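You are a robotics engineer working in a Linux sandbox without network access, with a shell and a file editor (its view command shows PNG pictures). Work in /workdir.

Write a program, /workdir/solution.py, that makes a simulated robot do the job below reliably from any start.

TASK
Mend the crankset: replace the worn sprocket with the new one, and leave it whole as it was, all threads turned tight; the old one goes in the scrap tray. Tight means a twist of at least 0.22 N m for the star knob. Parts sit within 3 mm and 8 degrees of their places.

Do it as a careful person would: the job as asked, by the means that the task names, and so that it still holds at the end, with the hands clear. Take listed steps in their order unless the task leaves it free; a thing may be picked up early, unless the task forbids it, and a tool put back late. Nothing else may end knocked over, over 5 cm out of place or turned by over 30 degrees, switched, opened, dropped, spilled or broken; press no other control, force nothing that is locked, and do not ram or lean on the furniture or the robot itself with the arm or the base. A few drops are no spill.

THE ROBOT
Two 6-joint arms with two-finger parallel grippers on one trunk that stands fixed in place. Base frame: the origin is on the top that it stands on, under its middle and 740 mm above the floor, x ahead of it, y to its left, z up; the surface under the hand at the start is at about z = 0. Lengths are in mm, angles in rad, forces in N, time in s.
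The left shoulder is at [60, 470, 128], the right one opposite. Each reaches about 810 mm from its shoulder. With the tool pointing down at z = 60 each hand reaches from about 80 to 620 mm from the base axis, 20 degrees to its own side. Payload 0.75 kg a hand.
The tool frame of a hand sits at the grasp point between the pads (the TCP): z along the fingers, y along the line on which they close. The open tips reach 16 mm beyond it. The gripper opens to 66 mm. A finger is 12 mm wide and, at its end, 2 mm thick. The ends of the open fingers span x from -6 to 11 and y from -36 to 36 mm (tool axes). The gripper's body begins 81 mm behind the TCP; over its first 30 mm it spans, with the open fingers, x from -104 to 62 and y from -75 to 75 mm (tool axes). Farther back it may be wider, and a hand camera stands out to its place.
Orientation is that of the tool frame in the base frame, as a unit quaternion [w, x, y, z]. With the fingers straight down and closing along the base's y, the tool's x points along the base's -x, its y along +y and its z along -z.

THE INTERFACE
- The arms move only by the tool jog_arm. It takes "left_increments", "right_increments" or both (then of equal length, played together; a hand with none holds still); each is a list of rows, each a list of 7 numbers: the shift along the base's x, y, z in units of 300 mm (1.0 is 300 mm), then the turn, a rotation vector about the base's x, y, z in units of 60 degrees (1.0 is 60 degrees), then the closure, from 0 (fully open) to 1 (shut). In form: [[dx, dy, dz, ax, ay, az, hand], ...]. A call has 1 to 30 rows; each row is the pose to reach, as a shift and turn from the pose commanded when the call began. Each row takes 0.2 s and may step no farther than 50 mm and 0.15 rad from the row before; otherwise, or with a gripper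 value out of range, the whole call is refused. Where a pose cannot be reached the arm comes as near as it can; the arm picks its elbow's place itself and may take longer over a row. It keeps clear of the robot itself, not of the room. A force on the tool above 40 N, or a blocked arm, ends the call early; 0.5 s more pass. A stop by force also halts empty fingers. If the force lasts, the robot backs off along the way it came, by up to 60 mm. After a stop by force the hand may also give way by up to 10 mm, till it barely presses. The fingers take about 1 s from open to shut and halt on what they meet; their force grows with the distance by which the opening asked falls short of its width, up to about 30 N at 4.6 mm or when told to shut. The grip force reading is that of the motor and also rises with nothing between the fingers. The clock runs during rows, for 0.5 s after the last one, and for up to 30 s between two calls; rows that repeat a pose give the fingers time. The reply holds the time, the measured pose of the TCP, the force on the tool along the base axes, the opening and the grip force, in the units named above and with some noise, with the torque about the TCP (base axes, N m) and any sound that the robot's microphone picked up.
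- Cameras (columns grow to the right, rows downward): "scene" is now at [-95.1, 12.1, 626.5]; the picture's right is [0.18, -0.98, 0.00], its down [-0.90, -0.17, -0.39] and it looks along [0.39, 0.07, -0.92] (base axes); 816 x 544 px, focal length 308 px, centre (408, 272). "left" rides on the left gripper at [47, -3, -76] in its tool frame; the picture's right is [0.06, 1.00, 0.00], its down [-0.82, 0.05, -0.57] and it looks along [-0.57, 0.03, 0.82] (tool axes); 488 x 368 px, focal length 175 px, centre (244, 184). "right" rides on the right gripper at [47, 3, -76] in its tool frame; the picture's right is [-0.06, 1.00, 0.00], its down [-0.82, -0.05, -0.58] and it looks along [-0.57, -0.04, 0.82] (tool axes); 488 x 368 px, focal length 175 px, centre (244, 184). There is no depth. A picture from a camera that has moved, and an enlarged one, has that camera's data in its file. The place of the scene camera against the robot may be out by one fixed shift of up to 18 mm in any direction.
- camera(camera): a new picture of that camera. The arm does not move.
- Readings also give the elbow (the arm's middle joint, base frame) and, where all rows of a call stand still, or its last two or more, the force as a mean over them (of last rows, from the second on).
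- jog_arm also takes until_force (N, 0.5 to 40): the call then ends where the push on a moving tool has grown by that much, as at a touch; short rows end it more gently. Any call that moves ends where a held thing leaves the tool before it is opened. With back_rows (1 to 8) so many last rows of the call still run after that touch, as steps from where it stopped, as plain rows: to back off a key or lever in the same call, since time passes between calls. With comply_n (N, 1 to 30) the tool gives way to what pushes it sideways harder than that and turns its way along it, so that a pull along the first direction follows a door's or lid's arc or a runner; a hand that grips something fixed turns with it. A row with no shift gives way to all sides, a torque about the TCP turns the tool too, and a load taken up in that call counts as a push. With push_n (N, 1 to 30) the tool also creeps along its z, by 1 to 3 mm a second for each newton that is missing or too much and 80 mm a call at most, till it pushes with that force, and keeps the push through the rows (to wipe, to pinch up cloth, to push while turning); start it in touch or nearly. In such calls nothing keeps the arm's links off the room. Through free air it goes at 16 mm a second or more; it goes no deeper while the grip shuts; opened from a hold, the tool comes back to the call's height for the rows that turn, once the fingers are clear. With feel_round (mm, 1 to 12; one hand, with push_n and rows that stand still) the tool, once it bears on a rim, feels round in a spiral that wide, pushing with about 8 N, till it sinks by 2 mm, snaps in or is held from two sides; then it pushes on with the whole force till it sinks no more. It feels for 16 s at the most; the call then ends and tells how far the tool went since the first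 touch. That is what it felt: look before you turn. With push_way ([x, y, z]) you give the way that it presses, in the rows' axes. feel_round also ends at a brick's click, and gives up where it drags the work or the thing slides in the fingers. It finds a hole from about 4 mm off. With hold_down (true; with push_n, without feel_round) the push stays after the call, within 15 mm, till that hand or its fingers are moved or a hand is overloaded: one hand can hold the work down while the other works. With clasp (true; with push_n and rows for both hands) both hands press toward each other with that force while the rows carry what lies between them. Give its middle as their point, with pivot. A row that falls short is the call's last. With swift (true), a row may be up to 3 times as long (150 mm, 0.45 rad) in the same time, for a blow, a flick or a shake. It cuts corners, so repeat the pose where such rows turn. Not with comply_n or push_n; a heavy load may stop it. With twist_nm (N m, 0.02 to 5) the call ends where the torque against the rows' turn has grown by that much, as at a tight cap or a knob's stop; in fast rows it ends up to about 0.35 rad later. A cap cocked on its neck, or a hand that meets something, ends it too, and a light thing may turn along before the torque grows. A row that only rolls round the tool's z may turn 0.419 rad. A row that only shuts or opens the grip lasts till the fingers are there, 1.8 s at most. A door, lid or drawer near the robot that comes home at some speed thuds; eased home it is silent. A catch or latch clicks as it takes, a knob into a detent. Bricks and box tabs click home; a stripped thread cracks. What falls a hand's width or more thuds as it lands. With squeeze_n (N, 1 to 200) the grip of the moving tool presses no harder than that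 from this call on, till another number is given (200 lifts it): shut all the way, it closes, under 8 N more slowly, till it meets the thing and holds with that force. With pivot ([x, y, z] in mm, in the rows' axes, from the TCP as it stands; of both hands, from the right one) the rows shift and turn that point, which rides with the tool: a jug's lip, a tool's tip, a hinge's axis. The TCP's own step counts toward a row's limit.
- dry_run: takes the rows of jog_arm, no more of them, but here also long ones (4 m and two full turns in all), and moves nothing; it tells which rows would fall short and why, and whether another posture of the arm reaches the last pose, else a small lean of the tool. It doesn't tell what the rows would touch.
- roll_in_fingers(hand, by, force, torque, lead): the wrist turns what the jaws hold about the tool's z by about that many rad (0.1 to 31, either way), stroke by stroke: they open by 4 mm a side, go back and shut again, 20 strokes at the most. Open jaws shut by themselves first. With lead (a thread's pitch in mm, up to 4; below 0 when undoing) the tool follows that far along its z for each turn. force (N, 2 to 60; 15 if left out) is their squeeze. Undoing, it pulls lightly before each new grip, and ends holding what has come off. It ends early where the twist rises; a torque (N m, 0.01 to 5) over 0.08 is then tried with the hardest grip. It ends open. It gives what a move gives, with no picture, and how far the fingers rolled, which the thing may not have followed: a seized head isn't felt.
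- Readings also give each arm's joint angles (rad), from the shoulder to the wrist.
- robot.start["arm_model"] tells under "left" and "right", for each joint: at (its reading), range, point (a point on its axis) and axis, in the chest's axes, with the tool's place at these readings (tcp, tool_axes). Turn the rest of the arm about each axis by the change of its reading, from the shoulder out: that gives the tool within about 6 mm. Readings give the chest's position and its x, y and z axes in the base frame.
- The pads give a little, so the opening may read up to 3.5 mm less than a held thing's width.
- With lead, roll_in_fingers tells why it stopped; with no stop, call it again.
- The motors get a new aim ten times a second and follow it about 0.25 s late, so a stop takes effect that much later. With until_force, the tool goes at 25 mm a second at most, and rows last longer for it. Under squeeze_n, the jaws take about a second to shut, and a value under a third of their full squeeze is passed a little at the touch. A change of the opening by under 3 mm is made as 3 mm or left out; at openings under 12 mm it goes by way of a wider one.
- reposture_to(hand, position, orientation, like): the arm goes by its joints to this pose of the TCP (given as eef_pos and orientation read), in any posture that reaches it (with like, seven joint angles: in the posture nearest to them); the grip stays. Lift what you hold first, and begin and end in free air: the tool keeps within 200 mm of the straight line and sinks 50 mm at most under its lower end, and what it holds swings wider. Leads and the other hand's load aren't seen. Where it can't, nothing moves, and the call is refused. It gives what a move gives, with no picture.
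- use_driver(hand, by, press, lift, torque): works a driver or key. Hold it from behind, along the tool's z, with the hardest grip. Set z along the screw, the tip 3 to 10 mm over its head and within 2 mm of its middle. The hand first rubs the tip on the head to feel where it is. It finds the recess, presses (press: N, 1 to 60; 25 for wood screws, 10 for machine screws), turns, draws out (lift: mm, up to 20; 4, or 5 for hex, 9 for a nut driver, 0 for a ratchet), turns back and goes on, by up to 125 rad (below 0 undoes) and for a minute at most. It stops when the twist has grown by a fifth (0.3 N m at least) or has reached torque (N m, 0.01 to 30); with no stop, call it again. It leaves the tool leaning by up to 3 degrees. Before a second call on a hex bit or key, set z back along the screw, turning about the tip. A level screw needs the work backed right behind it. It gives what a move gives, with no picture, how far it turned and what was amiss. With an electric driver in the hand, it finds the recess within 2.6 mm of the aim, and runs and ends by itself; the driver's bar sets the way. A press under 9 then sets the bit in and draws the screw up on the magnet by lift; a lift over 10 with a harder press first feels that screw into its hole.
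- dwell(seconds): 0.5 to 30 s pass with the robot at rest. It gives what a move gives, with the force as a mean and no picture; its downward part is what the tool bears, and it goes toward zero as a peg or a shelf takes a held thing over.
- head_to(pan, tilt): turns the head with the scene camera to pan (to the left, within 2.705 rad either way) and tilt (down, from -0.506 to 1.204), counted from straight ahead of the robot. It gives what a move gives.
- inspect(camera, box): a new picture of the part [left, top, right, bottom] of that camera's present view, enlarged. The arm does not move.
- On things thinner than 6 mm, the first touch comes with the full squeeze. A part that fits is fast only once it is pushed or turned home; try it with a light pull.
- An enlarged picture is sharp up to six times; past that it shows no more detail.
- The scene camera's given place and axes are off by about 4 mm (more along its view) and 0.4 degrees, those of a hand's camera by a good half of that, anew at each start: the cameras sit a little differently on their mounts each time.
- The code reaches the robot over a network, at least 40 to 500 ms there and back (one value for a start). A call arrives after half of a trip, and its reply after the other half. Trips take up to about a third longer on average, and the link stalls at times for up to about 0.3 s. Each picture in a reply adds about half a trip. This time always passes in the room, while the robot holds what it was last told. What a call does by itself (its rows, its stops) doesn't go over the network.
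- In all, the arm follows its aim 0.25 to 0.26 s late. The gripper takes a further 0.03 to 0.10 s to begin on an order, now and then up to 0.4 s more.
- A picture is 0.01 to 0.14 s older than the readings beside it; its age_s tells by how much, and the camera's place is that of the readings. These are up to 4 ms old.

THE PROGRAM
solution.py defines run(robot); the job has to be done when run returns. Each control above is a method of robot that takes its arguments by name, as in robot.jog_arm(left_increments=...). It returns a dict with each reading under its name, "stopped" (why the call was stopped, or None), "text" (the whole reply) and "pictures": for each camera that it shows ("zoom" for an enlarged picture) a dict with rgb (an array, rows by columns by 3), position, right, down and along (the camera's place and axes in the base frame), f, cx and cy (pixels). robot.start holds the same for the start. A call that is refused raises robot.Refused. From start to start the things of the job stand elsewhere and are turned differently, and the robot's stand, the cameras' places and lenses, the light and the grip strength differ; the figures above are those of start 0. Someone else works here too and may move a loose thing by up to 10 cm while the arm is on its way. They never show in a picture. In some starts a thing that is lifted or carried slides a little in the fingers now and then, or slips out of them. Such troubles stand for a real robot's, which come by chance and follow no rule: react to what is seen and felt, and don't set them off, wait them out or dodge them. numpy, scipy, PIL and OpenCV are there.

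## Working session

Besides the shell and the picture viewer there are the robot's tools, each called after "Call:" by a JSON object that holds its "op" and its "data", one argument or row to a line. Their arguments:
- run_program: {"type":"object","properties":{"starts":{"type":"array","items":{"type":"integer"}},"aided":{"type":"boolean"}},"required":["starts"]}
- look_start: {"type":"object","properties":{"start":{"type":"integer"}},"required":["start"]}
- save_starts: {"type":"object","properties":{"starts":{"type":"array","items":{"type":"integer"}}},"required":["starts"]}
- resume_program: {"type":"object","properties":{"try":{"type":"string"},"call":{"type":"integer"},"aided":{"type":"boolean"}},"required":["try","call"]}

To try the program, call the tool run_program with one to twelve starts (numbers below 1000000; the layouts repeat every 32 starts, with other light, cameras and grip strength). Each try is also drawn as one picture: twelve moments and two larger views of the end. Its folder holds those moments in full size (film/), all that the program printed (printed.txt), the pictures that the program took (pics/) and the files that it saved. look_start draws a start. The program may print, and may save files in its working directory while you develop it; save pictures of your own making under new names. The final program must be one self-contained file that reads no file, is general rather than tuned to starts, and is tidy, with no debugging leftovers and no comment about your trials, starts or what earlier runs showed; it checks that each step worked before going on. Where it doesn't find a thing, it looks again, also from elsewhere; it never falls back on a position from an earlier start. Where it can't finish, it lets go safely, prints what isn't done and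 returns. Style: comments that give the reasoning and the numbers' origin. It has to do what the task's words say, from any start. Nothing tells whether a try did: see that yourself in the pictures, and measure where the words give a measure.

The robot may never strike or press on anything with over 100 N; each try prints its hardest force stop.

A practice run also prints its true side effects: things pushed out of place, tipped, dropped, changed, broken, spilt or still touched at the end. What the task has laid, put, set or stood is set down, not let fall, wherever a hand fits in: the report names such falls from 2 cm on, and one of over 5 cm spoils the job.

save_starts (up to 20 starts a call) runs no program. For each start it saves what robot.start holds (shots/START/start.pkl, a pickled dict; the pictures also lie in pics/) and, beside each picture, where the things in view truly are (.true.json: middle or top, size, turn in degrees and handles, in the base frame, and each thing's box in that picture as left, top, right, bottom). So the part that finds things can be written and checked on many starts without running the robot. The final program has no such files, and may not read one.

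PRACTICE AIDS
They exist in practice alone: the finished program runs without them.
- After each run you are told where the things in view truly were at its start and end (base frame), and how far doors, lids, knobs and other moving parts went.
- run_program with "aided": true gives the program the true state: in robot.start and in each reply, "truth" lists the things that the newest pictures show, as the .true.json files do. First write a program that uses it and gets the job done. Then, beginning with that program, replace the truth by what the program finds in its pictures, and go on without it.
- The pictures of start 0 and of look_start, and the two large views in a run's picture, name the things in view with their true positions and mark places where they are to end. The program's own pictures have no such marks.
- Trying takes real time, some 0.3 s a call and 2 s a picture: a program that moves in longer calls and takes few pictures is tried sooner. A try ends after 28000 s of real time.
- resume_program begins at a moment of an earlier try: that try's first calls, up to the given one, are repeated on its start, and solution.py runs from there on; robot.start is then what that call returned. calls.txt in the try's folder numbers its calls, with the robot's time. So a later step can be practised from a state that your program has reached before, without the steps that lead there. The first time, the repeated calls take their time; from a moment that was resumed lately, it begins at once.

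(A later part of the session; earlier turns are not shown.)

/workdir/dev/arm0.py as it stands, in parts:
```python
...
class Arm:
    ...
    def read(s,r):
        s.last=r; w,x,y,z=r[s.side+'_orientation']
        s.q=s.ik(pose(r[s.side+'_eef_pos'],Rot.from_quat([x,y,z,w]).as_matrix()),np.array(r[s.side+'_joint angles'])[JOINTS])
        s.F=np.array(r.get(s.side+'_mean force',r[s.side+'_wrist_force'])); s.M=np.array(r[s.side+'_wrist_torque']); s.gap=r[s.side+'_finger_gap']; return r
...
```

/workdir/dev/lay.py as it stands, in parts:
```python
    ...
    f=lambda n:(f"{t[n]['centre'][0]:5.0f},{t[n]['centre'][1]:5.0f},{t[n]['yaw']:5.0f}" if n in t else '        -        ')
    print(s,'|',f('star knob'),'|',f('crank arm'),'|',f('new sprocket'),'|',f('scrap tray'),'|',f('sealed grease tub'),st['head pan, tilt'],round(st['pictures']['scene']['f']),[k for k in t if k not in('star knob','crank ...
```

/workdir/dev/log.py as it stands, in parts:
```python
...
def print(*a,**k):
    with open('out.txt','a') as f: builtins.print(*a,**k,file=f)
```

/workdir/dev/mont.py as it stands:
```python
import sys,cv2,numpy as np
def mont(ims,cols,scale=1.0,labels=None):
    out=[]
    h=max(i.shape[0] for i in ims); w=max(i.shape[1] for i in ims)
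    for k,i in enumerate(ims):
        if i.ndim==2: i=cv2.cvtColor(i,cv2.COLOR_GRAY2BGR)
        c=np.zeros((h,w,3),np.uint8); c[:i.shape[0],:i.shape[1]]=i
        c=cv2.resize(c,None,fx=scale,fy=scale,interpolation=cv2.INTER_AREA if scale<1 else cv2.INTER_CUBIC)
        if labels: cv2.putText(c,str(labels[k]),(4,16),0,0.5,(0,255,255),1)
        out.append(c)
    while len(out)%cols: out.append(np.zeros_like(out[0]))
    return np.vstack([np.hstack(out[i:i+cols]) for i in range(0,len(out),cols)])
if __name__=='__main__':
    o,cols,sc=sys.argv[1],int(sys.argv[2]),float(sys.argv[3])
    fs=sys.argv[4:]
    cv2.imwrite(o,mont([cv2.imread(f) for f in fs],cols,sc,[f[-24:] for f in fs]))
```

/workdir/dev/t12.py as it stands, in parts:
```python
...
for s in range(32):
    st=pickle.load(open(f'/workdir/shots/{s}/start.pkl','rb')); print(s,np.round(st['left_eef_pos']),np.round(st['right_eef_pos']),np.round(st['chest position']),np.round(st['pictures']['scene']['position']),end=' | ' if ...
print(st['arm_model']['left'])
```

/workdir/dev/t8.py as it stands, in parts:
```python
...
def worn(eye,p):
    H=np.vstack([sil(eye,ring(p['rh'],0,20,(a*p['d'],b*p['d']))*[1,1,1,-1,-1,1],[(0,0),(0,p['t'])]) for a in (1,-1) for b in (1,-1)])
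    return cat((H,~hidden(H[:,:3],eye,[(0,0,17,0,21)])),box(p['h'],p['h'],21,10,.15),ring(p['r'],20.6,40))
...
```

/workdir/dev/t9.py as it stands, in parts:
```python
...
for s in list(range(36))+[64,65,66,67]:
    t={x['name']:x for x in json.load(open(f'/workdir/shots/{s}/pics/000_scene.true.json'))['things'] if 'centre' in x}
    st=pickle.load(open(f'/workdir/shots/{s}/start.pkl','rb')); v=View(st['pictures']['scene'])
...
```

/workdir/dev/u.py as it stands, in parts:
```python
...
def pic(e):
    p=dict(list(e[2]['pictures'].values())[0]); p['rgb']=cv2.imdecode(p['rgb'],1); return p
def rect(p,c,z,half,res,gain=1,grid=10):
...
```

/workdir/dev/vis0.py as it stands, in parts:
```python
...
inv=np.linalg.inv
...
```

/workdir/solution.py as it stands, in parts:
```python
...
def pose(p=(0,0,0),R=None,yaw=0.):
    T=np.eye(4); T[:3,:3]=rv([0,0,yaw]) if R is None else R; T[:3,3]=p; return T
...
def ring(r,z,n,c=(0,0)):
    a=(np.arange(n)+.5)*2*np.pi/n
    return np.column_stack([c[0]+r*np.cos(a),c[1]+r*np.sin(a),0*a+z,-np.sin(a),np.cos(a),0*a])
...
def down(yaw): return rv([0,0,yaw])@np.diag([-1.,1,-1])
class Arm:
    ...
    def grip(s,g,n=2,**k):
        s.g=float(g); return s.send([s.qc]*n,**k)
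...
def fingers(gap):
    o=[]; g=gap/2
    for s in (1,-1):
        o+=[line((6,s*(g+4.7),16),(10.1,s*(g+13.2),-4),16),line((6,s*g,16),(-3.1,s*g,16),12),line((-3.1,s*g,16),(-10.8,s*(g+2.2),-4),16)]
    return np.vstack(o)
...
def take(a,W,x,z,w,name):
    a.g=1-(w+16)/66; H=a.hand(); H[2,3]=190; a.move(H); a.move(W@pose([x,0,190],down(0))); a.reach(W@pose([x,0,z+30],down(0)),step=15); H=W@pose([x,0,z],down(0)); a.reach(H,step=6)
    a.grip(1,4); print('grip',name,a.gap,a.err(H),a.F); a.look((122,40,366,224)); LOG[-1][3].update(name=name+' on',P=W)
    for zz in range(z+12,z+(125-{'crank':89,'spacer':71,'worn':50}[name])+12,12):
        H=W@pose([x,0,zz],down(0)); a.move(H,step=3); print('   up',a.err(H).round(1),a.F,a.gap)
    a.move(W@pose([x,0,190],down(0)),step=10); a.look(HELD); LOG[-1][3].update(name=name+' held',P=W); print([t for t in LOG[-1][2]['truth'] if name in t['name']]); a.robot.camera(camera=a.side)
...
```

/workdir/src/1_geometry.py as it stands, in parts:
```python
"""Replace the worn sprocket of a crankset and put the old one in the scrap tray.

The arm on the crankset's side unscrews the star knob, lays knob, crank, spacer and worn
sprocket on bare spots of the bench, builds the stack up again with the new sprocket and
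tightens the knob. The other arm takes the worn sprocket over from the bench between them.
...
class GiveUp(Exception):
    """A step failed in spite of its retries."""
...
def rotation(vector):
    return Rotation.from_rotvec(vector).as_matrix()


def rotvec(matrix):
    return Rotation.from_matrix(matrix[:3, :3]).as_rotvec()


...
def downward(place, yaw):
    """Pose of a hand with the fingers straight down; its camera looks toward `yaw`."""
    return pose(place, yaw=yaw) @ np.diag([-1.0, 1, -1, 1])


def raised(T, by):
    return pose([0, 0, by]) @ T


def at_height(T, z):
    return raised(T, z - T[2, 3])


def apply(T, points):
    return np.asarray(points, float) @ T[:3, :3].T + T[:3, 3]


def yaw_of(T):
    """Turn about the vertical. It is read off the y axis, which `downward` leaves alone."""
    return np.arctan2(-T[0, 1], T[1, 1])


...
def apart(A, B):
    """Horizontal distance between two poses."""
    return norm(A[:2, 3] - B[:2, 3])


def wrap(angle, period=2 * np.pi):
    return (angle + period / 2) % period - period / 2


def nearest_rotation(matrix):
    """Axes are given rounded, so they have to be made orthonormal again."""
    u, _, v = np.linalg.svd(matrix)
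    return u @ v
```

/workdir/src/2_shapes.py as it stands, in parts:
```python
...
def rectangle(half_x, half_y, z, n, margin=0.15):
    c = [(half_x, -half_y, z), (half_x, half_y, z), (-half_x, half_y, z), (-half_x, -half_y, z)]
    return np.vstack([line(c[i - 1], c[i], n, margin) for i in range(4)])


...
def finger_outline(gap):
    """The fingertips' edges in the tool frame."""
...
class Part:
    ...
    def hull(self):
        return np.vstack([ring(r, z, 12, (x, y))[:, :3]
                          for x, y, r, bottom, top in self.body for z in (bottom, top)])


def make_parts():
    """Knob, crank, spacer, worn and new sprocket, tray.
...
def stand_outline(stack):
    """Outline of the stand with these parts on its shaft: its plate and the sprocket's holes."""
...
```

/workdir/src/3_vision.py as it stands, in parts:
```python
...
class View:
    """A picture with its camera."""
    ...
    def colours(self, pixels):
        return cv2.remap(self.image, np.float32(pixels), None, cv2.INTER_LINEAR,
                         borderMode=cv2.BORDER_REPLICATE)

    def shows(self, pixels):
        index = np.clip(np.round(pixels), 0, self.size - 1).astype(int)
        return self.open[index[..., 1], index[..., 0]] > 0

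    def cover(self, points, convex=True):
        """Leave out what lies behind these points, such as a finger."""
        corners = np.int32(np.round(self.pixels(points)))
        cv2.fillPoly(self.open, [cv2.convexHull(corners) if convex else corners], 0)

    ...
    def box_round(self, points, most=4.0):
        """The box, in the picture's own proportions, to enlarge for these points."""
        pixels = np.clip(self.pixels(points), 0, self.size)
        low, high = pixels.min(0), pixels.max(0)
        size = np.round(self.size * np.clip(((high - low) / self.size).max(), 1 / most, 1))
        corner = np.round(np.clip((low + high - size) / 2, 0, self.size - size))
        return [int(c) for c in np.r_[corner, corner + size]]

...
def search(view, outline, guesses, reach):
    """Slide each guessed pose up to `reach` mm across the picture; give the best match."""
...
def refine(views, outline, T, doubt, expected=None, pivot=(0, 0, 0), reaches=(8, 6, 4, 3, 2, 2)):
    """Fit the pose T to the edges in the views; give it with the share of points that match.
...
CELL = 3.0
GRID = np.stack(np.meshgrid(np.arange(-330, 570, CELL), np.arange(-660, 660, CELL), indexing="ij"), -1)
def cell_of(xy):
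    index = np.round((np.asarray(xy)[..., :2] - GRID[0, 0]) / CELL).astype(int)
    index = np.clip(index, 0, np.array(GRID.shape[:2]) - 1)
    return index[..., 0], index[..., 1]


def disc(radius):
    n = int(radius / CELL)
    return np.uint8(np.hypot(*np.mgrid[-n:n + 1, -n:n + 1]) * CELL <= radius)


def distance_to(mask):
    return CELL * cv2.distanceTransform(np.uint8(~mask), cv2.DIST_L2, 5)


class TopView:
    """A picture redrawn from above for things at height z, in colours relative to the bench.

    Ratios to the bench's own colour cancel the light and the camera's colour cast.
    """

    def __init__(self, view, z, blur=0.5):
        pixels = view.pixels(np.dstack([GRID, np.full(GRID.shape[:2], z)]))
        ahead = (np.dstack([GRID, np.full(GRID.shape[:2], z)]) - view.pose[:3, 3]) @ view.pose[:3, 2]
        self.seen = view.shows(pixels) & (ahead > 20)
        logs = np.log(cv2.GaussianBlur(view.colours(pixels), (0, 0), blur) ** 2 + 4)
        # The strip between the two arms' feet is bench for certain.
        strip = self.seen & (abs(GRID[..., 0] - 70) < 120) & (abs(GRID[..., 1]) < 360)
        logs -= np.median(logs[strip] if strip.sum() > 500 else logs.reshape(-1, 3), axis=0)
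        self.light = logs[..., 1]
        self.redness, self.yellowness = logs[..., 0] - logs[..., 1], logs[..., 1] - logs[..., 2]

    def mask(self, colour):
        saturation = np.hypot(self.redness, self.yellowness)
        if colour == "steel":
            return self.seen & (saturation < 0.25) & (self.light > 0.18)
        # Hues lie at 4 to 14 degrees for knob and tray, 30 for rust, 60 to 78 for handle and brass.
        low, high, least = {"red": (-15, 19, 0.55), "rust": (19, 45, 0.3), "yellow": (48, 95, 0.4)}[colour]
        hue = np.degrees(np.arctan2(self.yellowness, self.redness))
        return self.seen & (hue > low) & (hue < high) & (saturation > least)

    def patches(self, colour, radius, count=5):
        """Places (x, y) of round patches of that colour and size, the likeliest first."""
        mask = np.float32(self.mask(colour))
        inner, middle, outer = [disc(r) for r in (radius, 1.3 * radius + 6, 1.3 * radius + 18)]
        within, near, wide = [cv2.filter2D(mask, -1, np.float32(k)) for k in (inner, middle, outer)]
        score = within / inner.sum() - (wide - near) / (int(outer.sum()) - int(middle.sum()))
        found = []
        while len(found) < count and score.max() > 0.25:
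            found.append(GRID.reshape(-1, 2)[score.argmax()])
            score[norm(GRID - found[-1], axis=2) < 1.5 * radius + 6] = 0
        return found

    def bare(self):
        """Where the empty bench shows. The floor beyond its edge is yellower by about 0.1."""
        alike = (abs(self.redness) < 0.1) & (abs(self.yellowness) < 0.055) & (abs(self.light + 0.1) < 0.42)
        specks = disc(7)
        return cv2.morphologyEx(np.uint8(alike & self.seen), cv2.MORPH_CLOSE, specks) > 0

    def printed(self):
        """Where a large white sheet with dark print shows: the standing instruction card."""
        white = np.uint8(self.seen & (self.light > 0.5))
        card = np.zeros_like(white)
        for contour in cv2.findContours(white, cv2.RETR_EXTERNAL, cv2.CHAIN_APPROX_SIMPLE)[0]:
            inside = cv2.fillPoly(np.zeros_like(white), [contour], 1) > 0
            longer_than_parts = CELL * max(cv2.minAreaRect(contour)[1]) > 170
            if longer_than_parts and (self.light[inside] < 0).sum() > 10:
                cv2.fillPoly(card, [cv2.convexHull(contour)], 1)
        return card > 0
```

View /workdir/dev/m.png

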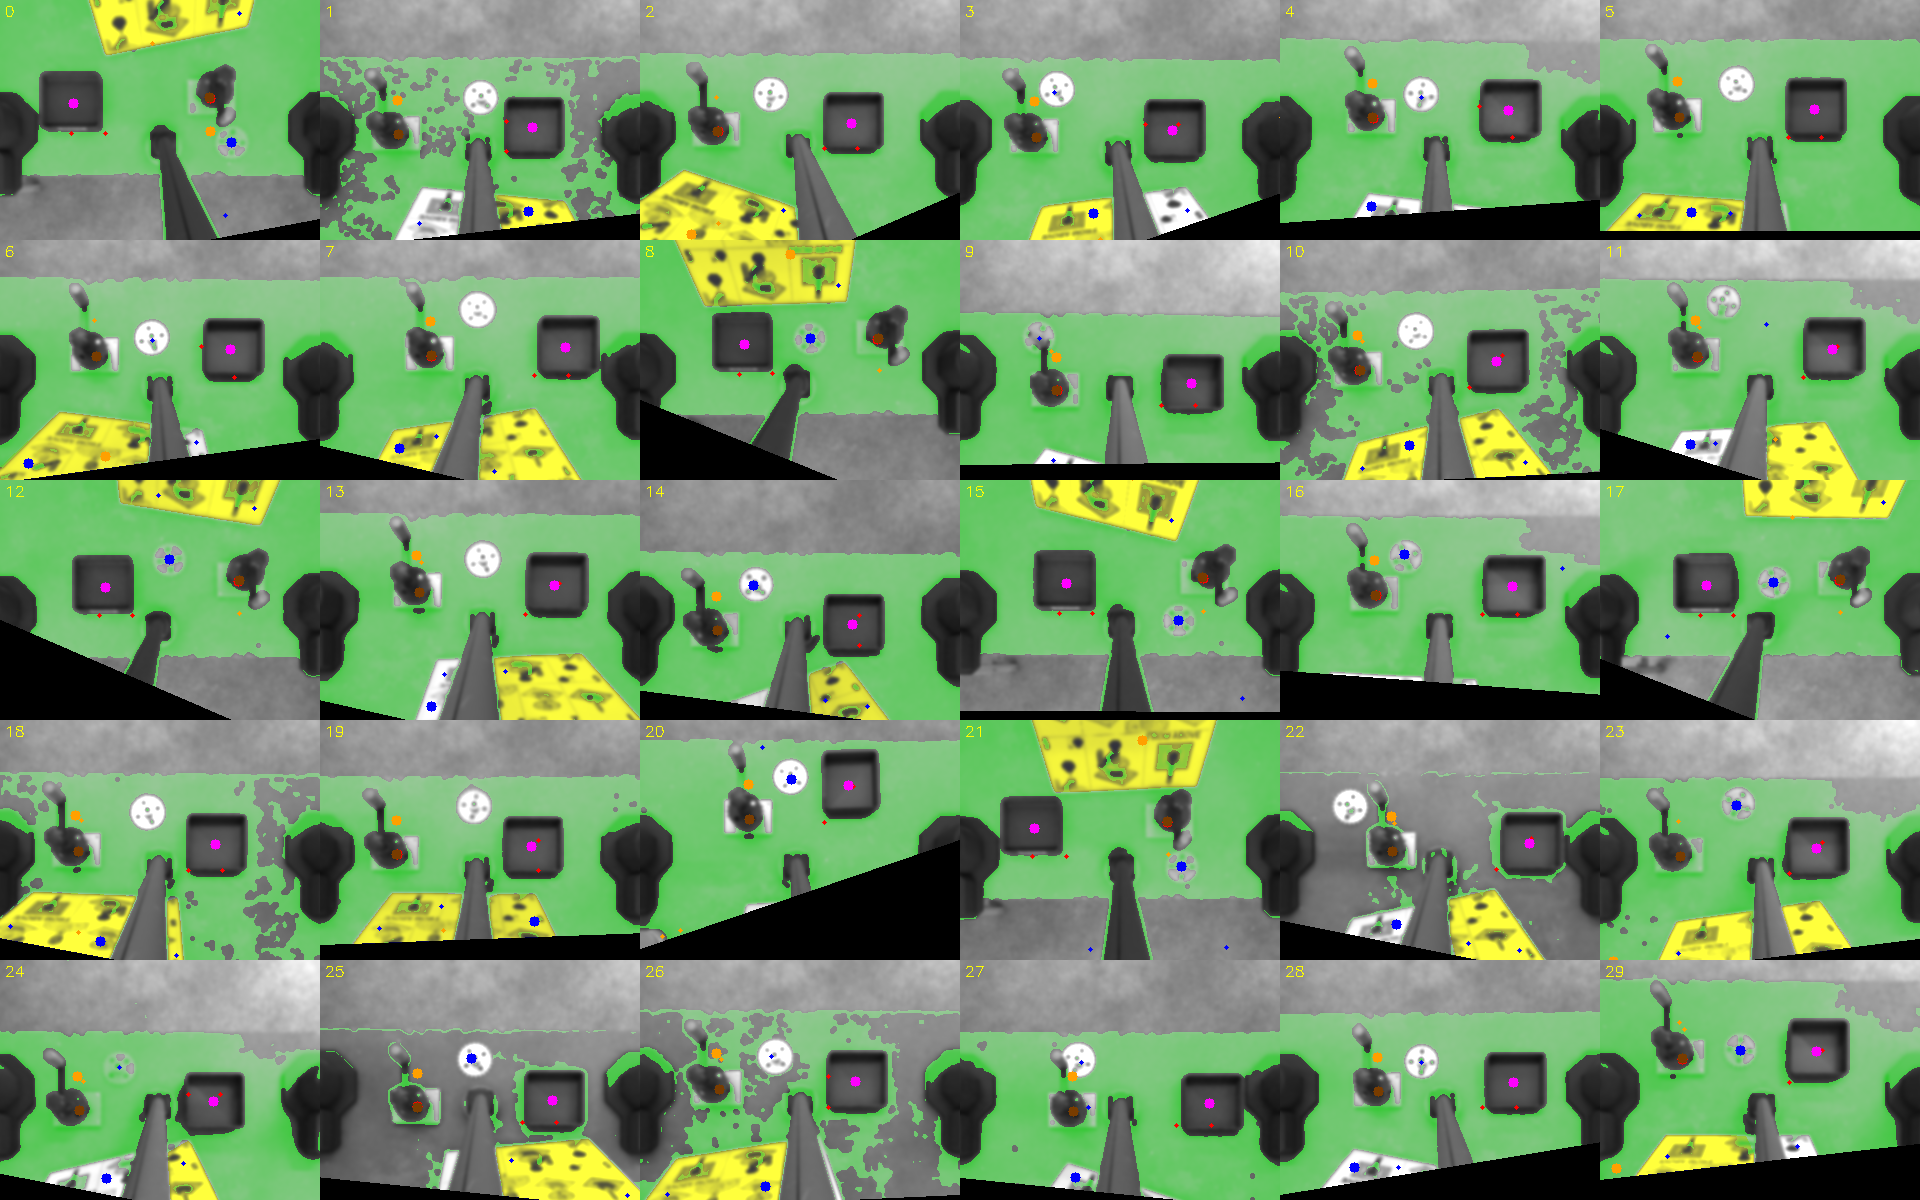

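```bash
cd /workdir/src && python3 - <<'E'
s=open('3_vision.py').read()
i=s.index('class TopView')
s=s[:i]+'''class TopView:
    """A picture redrawn from above for things at height z, in colours relative to the bench.

    Ratios to the bench's own colour cancel the light and the camera's colour cast.
    """

    def __init__(self, view, z, blur=0.5):
        points = np.dstack([GRID, np.full(GRID.shape[:2], z)])
        pixels = view.pixels(points)
        self.seen = view.shows(pixels) & (apply(inv(view.pose), points)[..., 2] > 20)
        r, g, b = cv2.split(np.log(cv2.GaussianBlur(view.colours(pixels), (0, 0), blur) ** 2 + 4))
        # The strip between the two arms' feet is bench for certain.
        strip = self.seen & (abs(GRID[..., 0] - 70) < 120) & (abs(GRID[..., 1]) < 360)
        bench = strip if strip.sum() > 500 else self.seen
        self.light, self.redness, self.yellowness = [c - np.median(c[bench]) for c in (g, r - g, g - b)]

    def likeness(self, colour):
        """From 0 to 1, how well each cell has that colour."""
        saturation = np.hypot(self.redness, self.yellowness)
        if colour == "steel":
            return self.seen * (saturation < 0.25) * np.clip(self.light + 0.1, 0, 1)
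        # Hues lie at 4 to 14 degrees for knob and tray, 30 for rust, 60 to 78 for handle and brass.
        low, high, least = {"red": (-15, 19, 0.55), "rust": (19, 45, 0.3), "yellow": (48, 95, 0.4)}[colour]
        hue = np.degrees(np.arctan2(self.yellowness, self.redness))
        return np.float32(self.seen & (hue > low) & (hue < high) & (saturation > least))

    def patches(self, colour, radius, allowed=True, count=4):
        """Places (x, y) of round patches of that colour and size, the likeliest first."""
        likeness = self.likeness(colour)
        inner, middle, outer = [np.float32(disc(r)) for r in (radius, 1.2 * radius + 6, 1.2 * radius + 18)]
        within, near, wide = [cv2.filter2D(likeness, -1, k) for k in (inner, middle, outer)]
        score = allowed * (within / inner.sum() - (wide - near) / (outer.sum() - middle.sum()))
        found = []
        while len(found) < count and score.max() > 0.08:
            found.append(GRID.reshape(-1, 2)[score.argmax()])
            score[norm(GRID - found[-1], axis=2) < 1.5 * radius + 6] = 0
        return found

    def bare(self):
        """Where the empty bench shows. The floor beyond its edge is yellower by about 0.1."""
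        alike = (abs(self.redness) < 0.1) & (abs(self.yellowness) < 0.055) & (abs(self.light) < 0.5)
        return cv2.morphologyEx(np.uint8(alike & self.seen), cv2.MORPH_CLOSE, disc(7)) > 0

    def white_sheets(self, known):
        """White areas that stand out from their ground: the instruction card, a tall tent."""
        white = np.uint8(self.seen & (self.light > 0.5) & ~known)
        white = cv2.morphologyEx(white, cv2.MORPH_CLOSE, disc(15))
        sheets = np.zeros(white.shape, bool)
        for contour in cv2.findContours(white, cv2.RETR_EXTERNAL, cv2.CHAIN_APPROX_SIMPLE)[0]:
            inside = cv2.fillPoly(np.zeros_like(white), [cv2.convexHull(contour)], 1) > 0
            around = (abs(distance_to(inside) - 12) < 6) & self.seen
            if inside.sum() * CELL ** 2 > 600 and around.any() and \\
                    np.percentile(self.light[inside], 75) - np.median(self.light[around]) > 0.5:
                sheets |= inside
        return sheets


'''
open('3_vision.py','w').write(s)
E
cd ../dev && cat > t13.py <<'E'
from u import *
exec(''.join(open(f'/workdir/src/{f}.py').read() for f in ('1_geometry','2_shapes','3_vision')))
def dev_fit(*a): pass
ims=[]; knob,crank,spacer,worn,new,tray=make_parts()
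for s in list(range(36))+[64,65,66,67]:
    tr={x['name']:np.array(x['centre'][:2]) for x in json.load(open(f'/workdir/shots/{s}/pics/000_scene.true.json'))['things'] if 'centre' in x}
    st=pickle.load(open(f'/workdir/shots/{s}/start.pkl','rb')); v=View(st['pictures']['scene'])
    t=TopView(v,0,1.5); im=np.clip(np.exp(t.light)*110*t.seen,0,255).astype('uint8'); im=np.dstack([im]*3)
    card=TopView(v,0).white_sheets((norm(GRID-tr['star knob'],axis=2)<105)|(norm(GRID-tr['new sprocket'],axis=2)<75))
    im[t.bare(),1]=200; im[card,0]=60; o=[]
    h=tr['star knob']+(tr['crank arm']-tr['star knob'])*100/48
    for (c,r,z),p0 in zip([('red',19,127),('yellow',11,134),('rust',46,53),('steel',46,3)],[tr['star knob'],h,tr['star knob'],tr['new sprocket']]):
        d=[norm(p-p0) for p in TopView(v,z).patches(c,r,True,8)]; o.append((int(np.argmin(d)),int(min(d))))
    print(s,o,end=' | ' if s%2==0 else '\n')
    ims.append(im[::-1,::-1][40:280,60:380])
cv2.imwrite('m.png',mont(ims,8,.6))
E
time python3 t13.py
```

```text
0 [(0, 13), (1, 14), (0, 11), (2, 372)] | 1 [(0, 5), (0, 9), (0, 5), (0, 4)]
2 [(0, 5), (2, 10), (0, 5), (0, 13)] | 3 [(0, 18), (1, 18), (0, 16), (0, 15)]
4 [(0, 8), (2, 14), (0, 10), (0, 11)] | 5 [(0, 4), (0, 11), (0, 4), (1, 1)]
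6 [(0, 1), (2, 8), (0, 1), (0, 1)] | 7 [(0, 4), (0, 12), (0, 4), (0, 9)]
8 [(0, 3), (2, 7), (0, 6), (4, 154)] | 9 [(0, 5), (0, 4), (0, 7), (2, 2)]
10 [(0, 4), (2, 6), (0, 7), (0, 15)] | 11 [(0, 5), (0, 11), (0, 4), (5, 6)]
12 [(0, 6), (1, 3), (0, 4), (6, 3)] | 13 [(0, 14), (6, 16), (0, 14), (0, 17)]
14 [(0, 6), (0, 9), (0, 8), (0, 7)] | 15 [(0, 12), (2, 12), (0, 8), (6, 9)]
16 [(0, 2), (2, 6), (0, 2), (0, 15)] | 17 [(0, 3), (1, 3), (0, 0), (3, 1)]
18 [(0, 5), (3, 6), (0, 5), (0, 9)] | 19 [(0, 7), (3, 15), (0, 7), (0, 7)]
20 [(0, 10), (3, 13), (0, 10), (0, 12)] | 21 [(0, 9), (2, 7), (0, 7), (1, 278)]
22 [(0, 4), (0, 9), (0, 4), (0, 12)] | 23 [(0, 11), (1, 6), (0, 11), (5, 5)]
24 [(0, 3), (0, 6), (0, 3), (0, 330)] | 25 [(0, 7), (0, 11), (0, 7), (0, 9)]
26 [(0, 10), (1, 6), (0, 10), (0, 18)] | 27 [(0, 6), (0, 1), (0, 6), (0, 7)]
28 [(0, 8), (0, 9), (0, 8), (0, 9)] | 29 [(0, 9), (1, 11), (0, 6), (4, 12)]
30 [(0, 6), (2, 12), (0, 4), (0, 277)] | 31 [(0, 7), (3, 9), (0, 7), (1, 11)]
32 [(0, 1), (1, 5), (0, 3), (7, 5)] | 33 [(0, 5), (0, 12), (0, 5), (0, 4)]
34 [(0, 10), (3, 12), (0, 7), (0, 10)] | 35 [(0, 2), (0, 10), (0, 2), (0, 4)]
64 [(0, 5), (1, 7), (0, 7), (2, 377)] | 65 [(0, 1), (3, 10), (0, 1), (0, 3)]
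66 [(0, 8), (2, 9), (0, 8), (0, 2)] | 67 [(0, 6), (6, 9), (0, 6), (0, 9)]
real	0m11.451s
user	0m11.791s
sys	0m0.185s
```

View /workdir/dev/m.png

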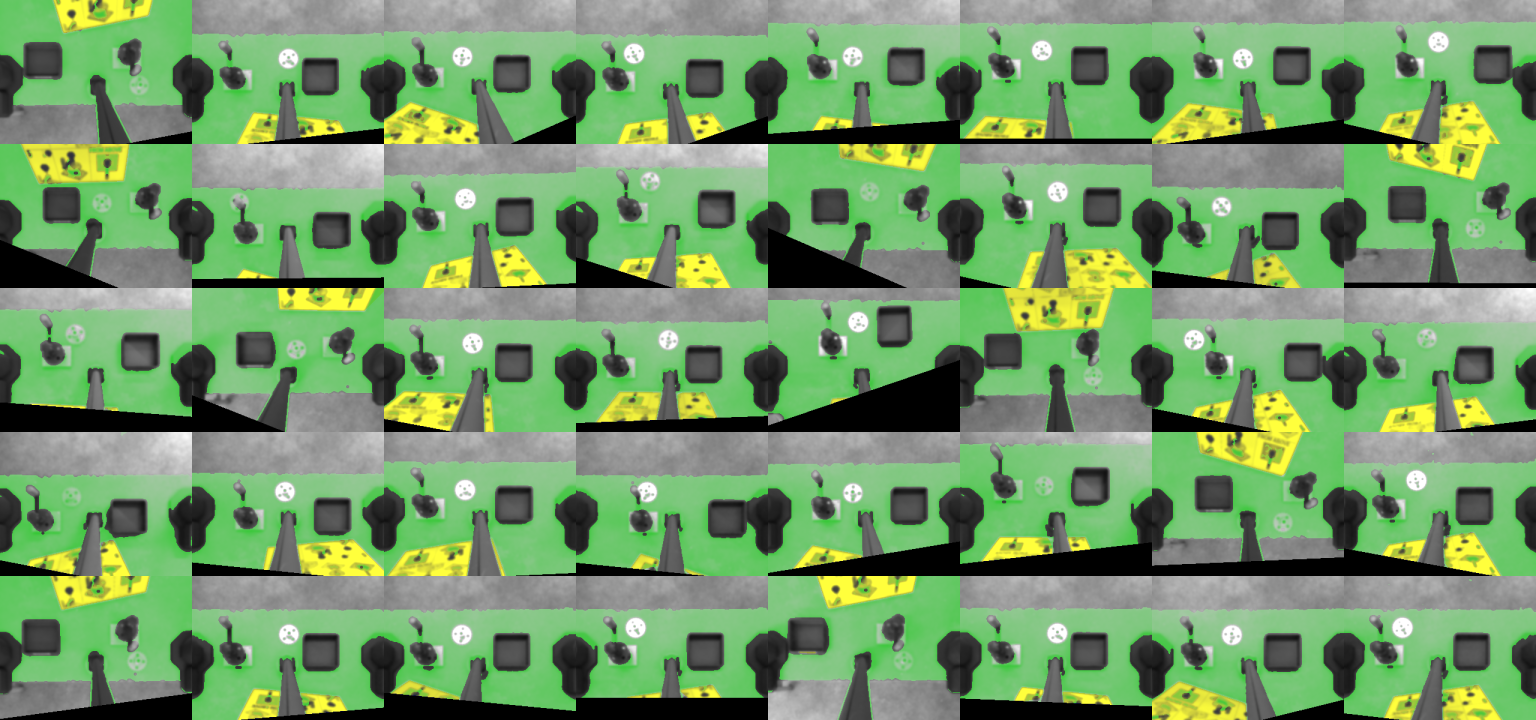

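```bash
cd /workdir/src && python3 - <<'E'
s=open('3_vision.py').read()
i=s.index('    def patches'); j=s.index('    def bare')
s=s[:i]+'''    def patches(self, colour, radius, allowed=True, count=4):
        """Places (x, y) of round patches of that colour and size amid bench, the likeliest first."""
        inner, gap, outer = disc(radius), disc(1.2 * radius + 6), disc(1.2 * radius + 18)
        band = outer - np.pad(gap, (len(outer) - len(gap)) // 2)

        def mean(values, area):
            return cv2.filter2D(np.float32(values), -1, np.float32(area / area.sum()))
        likeness = self.likeness(colour)
        score = allowed * (mean(likeness, inner) - mean(likeness, band)) * mean(self.bare(), band) ** 2
        found = []
        while len(found) < count and score.max() > 0.02:
            found.append(GRID.reshape(-1, 2)[score.argmax()])
            score[norm(GRID - found[-1], axis=2) < 1.5 * radius + 12] = 0
        return found

'''+s[j:]
open('3_vision.py','w').write(s)
E
cd ../dev; python3 t13.py
```

```text
0 [(0, 18), (0, 13), (0, 19), (1, 14)] | 1 [(0, 9), (1, 15), (0, 9), (0, 6)]
2 [(0, 13), (1, 9), (0, 13), (0, 13)] | 3 [(0, 15), (0, 21), (0, 17), (0, 15)]
4 [(0, 14), (1, 17), (0, 17), (0, 11)] | 5 [(0, 6), (0, 15), (0, 9), (0, 1)]
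6 [(0, 7), (0, 12), (0, 8), (0, 1)] | 7 [(0, 11), (1, 14), (0, 13), (0, 9)]
8 [(0, 9), (0, 5), (0, 9), (0, 5)] | 9 [(0, 5), (0, 2), (0, 3), (1, 1)]
10 [(0, 11), (1, 9), (0, 11), (0, 15)] | 11 [(0, 5), (0, 11), (0, 5), (0, 2)]
12 [(0, 4), (0, 3), (0, 6), (0, 3)] | 13 [(0, 17), (1, 19), (0, 17), (0, 17)]
14 [(0, 15), (1, 10), (0, 12), (0, 7)] | 15 [(0, 17), (1, 3), (0, 8), (0, 9)]
16 [(0, 9), (1, 6), (0, 9), (0, 15)] | 17 [(0, 6), (0, 3), (0, 6), (0, 1)]
18 [(0, 13), (1, 6), (0, 15), (0, 9)] | 19 [(0, 15), (1, 15), (0, 15), (0, 7)]
20 [(0, 17), (0, 12), (0, 19), (0, 12)] | 21 [(1, 11), (0, 8), (0, 7), (0, 12)]
22 [(0, 10), (1, 10), (0, 10), (0, 12)] | 23 [(0, 11), (0, 9), (0, 5), (0, 5)]
24 [(0, 9), (0, 15), (0, 9), (0, 8)] | 25 [(0, 6), (0, 14), (0, 9), (0, 9)]
26 [(0, 15), (1, 6), (0, 14), (0, 18)] | 27 [(0, 1), (0, 8), (0, 10), (0, 5)]
28 [(0, 10), (0, 15), (0, 8), (0, 9)] | 29 [(0, 6), (0, 14), (0, 6), (0, 12)]
30 [(0, 9), (1, 10), (0, 4), (0, 4)] | 31 [(0, 13), (1, 12), (0, 13), (0, 11)]
32 [(0, 9), (0, 5), (0, 12), (1, 5)] | 33 [(0, 10), (0, 16), (0, 9), (0, 3)]
34 [(0, 12), (1, 15), (0, 15), (0, 10)] | 35 [(0, 3), (0, 15), (0, 6), (0, 4)]
64 [(0, 13), (0, 6), (0, 18), (1, 4)] | 65 [(0, 9), (1, 12), (0, 11), (0, 4)]
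66 [(0, 10), (0, 12), (0, 6), (0, 2)] | 67 [(0, 12), (1, 12), (0, 12), (0, 9)]
```

```bash
cd /workdir/src && cat > 4_arm.py <<'E'
# --------------------------------------------------------------------------------- arm

JOINTS = [0, 1, 3, 4, 5, 6]     # the model lists seven, of which the third is locked
ROLL_LIMIT = 2.85               # of the last joint, 0.2 rad short of its stop
# How far each joint's aim must lead before its friction gives way; refined while working.
FRICTION = np.array([2.5, 13.5, 9.0, 3.5, 6.0, 2.0]) / 1000
# Likely sizes of an arm's errors: six joint offsets, the camera's seat against the fingers
# (once measured on them), its turn in the mount, and the sag of shoulder and elbow.
ERROR_SIZES = np.r_[0.015, 0.01, 0.01, 0.03, 0.02, 0.06, 0.4, 0.2, 0.5, [0.004] * 3, 0.01, 0.01]


class Lost(Exception):
    """The part is no longer in the fingers."""


class Arm:
    """One arm with its gripper and camera.

    Paths are planned in joint angles, where friction can be allowed for, and are sent as
    the tool poses of these angles. `q` is the reading and `aim` what was last commanded.
    """

    def __init__(self, robot, side):
        self.robot, self.side = robot, side
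        model, chest = robot.start["arm_model"][side], np.array(robot.start["chest position"])
        self.axes = np.array(model["axis"])[JOINTS]
        self.axes /= norm(self.axes, axis=1, keepdims=True)
        self.points = np.array(model["point"])[JOINTS] + chest
        self.shoulder = self.points[1]
        self.q_model = np.array(model["at"])[JOINTS]
        self.tool = pose(model["tcp"] + chest, nearest_rotation(np.transpose(model["tool_axes"])))
        self.wide = View(robot.start["pictures"][side])
        self.mount = inv(self.tool) @ self.wide.pose
        self.rest = downward([self.shoulder[0] + 235, self.shoulder[1], 315], 0)
        self.errors = np.zeros(len(ERROR_SIZES))
        self.trim = np.eye(4)               # what remains of the error at the shaft
        self.calibrated = self.aim_known = False
        self.read(robot.start)
        self.aim = self.q.copy()
        self.closure = 0.0
        # Each joint rests with aim - q within sag +- friction. These two are tracked per joint.
        self.band = np.column_stack([np.zeros(6), FRICTION])
        self.band_doubt = np.array([np.diag([w, 0.4 * w]) ** 2 for w in FRICTION])
        self.part = self.in_hand = None     # what it holds, and that part's pose in the tool frame

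    # ------------------------------------------------------------------ kinematics

    def forward(self, q):
        """The tool's nominal pose at these angles, and its Jacobian."""
        T, columns = np.eye(4), []
        for R, axis, point in zip(rotation(self.axes * (q - self.q_model)[:, None]), self.axes, self.points):
            columns.append((T[:3, :3] @ axis, apply(T, point)))
            T = T @ pose(point - R @ point, R)
        T = T @ self.tool
        axes, points = np.array(columns).transpose(1, 0, 2)
        return T, np.hstack([np.cross(axes, T[:3, 3] - points), axes]).T

    def inverse(self, goal, q):
        for _ in range(30):
            T, J = self.forward(q)
            miss = np.r_[goal[:3, 3] - T[:3, 3], rotvec(goal[:3, :3] @ T[:3, :3].T)]
            step = np.linalg.lstsq(J, miss, rcond=None)[0]
            q = q + step / max(1, abs(step).max() / 0.3)
            if abs(step).max() < 1e-4:
                break
        return q

    def offsets(self, q, errors):
        stretch = (norm((self.forward(q)[0][:3, 3] - self.shoulder)[:2]) - 280) / 300
        return errors[:6] + stretch * np.r_[0, errors[12:14], 0, 0, 0]

    def hand(self, q=None):
        """Where the fingers truly are, as far as is known."""
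        q = self.q if q is None else q
        return self.trim @ self.forward(q + self.offsets(q, self.errors))[0]

    def camera(self, q, errors):
        tool = self.forward(q + self.offsets(q, errors))[0]
        return self.trim @ tool @ pose(errors[6:9]) @ self.mount @ pose(axes=rotation(errors[9:12]))

    def joints_for(self, H, near):
        q = self.inverse(inv(self.trim) @ H, near + self.errors[:6])
        return q - self.offsets(q - self.errors[:6], self.errors)

    def sideways(self, q, xy, point=(0, 0, 0)):
        """Change q so that a point of the hand comes over xy, by the base and wrist joints alone.

        These two follow steps of a tenth of a millimetre; shoulder and elbow stick and jump.
        """
        q = q.copy()
        q[[0, 4]] += np.linalg.solve(self.forward(q)[1][:2, [0, 4]], xy - apply(self.hand(q), point)[:2])
        return q

    def polar(self, H):
        """A hand pose as bearing and distance from the shoulder, height, roll and lean."""
        x, y = H[:2, 3] - self.shoulder[:2]
        bearing, yaw = np.arctan2(y, x), yaw_of(H)
        lean = rotvec(H @ downward((0, 0, 0), yaw).T)
        return np.r_[bearing, np.hypot(x, y), H[2, 3], wrap(yaw - bearing), lean]

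    def path(self, A, B, step):
        """Poses from A to B round the shoulder, which never cross the last joint's stop."""
        a, b = self.polar(A), self.polar(B)
        d = b - a
        rows = max(norm([d[0] * max(a[1], b[1]), d[1], d[2]]) / step,
                   abs(d[0] + d[3]) / 0.12, norm(d[4:]) / 0.04, 1)
        poses = []
        for bearing, distance, z, roll, *lean in np.linspace(a, b, int(np.ceil(rows)) + 1)[1:]:
            xy = self.shoulder[:2] + distance * np.array([np.cos(bearing), np.sin(bearing)])
            poses.append(pose([*xy, z], rotation(lean)) @ downward((0, 0, 0), bearing + roll))
        return poses

    def reaches(self, xy, yaw=None, z=100):
        """Whether the hand gets there pointing down. From the arm model: the wrist is then
        200 mm over the TCP, and at most 606 mm from the shoulder."""
        x, y = np.moveaxis(np.asarray(xy)[..., :2] - self.shoulder[:2], -1, 0)
        within = (np.hypot(x, y) > 150) & (np.hypot(np.hypot(x, y), z + 200 - self.shoulder[2]) < 590)
        return within if yaw is None else within & (abs(wrap(yaw - np.arctan2(y, x))) < ROLL_LIMIT)

    def shape(self, gap=None):
        """The hand and its load as cylinders (ahead, left, radius, bottom) about the TCP."""
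        g = (max(self.gap, 66 * (1 - self.closure)) if gap is None else gap) / 2
        finger = [(0, g + 3, 8, -16), (0, g + 8, 13, -2), (5, g + 14, 20, 18), (5, g + 30, 26, 40)]
        body = [(0, 0, 40, 55), (-45, 0, 22, 62), (45, 0, 28, 78), (80, 0, 28, 78)]
        cylinders = body + [(x, side * y, r, z) for x, y, r, z in finger for side in (1, -1)]
        if self.part:
            for x, y, r, bottom, _ in self.part.body:
                x, y, z = apply(self.in_hand, (x, y, bottom))
                cylinders.append((-x, y, r, -z))
        return cylinders

    # --------------------------------------------------------------------- sensing

    def read(self, reply):
        def reading(name):
            return np.array(reply[f"{self.side}_{name}"])
        # The tool's pose is given more finely than the joint angles, which only seed the solution.
        axes = Rotation.from_quat(np.roll(reading("orientation"), -1)).as_matrix()
        self.q = self.inverse(pose(reading("eef_pos"), axes), reading("joint angles")[JOINTS])
        self.twist = float(reading("wrist_torque")[2])
        self.gap = float(reading("finger_gap"))
        self.force = reading("wrist_force")  #DEV

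    def look(self, points=None):
        """A picture of the hand's camera, enlarged to these points, with the fingers left out."""
        self.wide.pose = self.camera(self.q, self.errors)
        box = None if points is None else self.wide.box_round(points)
        if box is None or box[2] - box[0] > 0.9 * self.wide.size[0]:
            view = View(self.robot.camera(camera=self.side)["pictures"][self.side])
        else:
            view = View(self.robot.inspect(camera=self.side, box=box)["pictures"]["zoom"])
        self.q = self.inverse(view.pose @ inv(self.mount), self.q)
        view.pose = self.camera(self.q, self.errors)
        g = self.gap / 2 - 0.7
        finger = np.array([(7, g, 17), (7, g + 6.5, 17), (17, g + 28, -33), (17, 90, -40),
                           (-28, 90, -50), (-29, g + 7, -50), (-3.5, g, 17)])
        for side in (1, -1):
            view.cover(apply(self.hand(), finger * [1, side, 1]), convex=False)
        dev_look(self, view)  #DEV
        return view

    def held(self):
        """The pose of the part in the fingers."""
        return self.hand() @ self.in_hand

    # ---------------------------------------------------------------------- moving

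    def send(self, aims, **options):
        """Play these joint aims, one a row, with rows put in where a step would be too long."""
        rows, last = [], self.aim
        for aim in aims:
            step = inv(self.forward(last)[0]) @ self.forward(aim)[0]
            most = 0.4 if np.array_equal(aim[:5], last[:5]) else 0.14
            count = 1 + int(max(norm(step[:3, 3]) / 48, norm(rotvec(step)) / most))
            rows += list(np.linspace(last, aim, count + 1)[1:])
            last = aim
        for call in np.array_split(rows, (len(rows) + 29) // 30):
            start = self.forward(self.aim)[0]
            increments = [np.r_[(T[:3, 3] - start[:3, 3]) / 300,
                                rotvec(T[:3, :3] @ start[:3, :3].T) * 3 / np.pi, self.closure].tolist()
                          for T in (self.forward(aim)[0] for aim in call)]
            reply = self.robot.jog_arm(**{f"{self.side}_increments": increments}, **options)
            self.read(reply)
            self.aim = call[-1]
            if reply["stopped"]:
                note("STOPPED", reply["stopped"], self.hand()[:3, 3])  #DEV
                self.aim, self.aim_known = self.q + self.band[:, 0], False
            if self.part and self.gap < 0.5 * self.part.width:
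                raise Lost
            if reply["stopped"]:
                return False
        return True

    def follow(self, path, free=True, eagerness=8):
        """Move through these joint angles, each joint's aim leading by its friction."""
        sag, friction = self.band.T
        start = last = self.q
        lead, aims = np.clip(self.aim - self.q - sag, -friction, friction), []
        for q in path:
            lead = np.clip(lead + eagerness * (q - last), -friction, friction)
            aims.append(q + sag + lead)
            last = q
        done = self.send(aims + aims[-1:] * 2)
        if done and free:
            self.learn_band(np.sign(lead) * (abs(lead) >= friction) * (abs(self.q - start) > 0.002))
        return done

    def learn_band(self, directions):
        """A joint that has slid through free air rests at the edge of its band: a Kalman update."""
        for j, way in enumerate(directions):
            lead, (sag, friction), doubt = self.aim[j] - self.q[j], self.band[j], self.band_doubt[j]
            doubt += np.diag([0.08 * FRICTION[j], 0.03 * FRICTION[j]]) ** 2
            if abs(lead - sag) > friction:
                way = np.sign(lead - sag)
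            if way:
                row = np.array([1, way])
                gain = doubt @ row / (row @ doubt @ row + (0.1 * FRICTION[j] + 0.0003) ** 2)
                self.band[j] += gain * np.clip(lead - row @ self.band[j], -FRICTION[j], FRICTION[j])
                self.band[j, 1] = np.clip(self.band[j, 1], 0.2 * FRICTION[j], 2.5 * FRICTION[j])
                doubt -= np.outer(gain, row @ doubt)

    def move(self, *corners, step=25, free=True):
        """Go through these hand poses, at `step` mm a row."""
        here, q, path = self.hand(), self.q, []
        for corner in corners:
            path += path[-1:]               # a pause, or the lagging arm would cut the corner
            for H in self.path(here, corner, step):
                q = self.joints_for(H, q)
                path.append(q)
            here = corner
        return self.follow(path, free)

    def reach(self, H, within=0.8, step=10, free=True):
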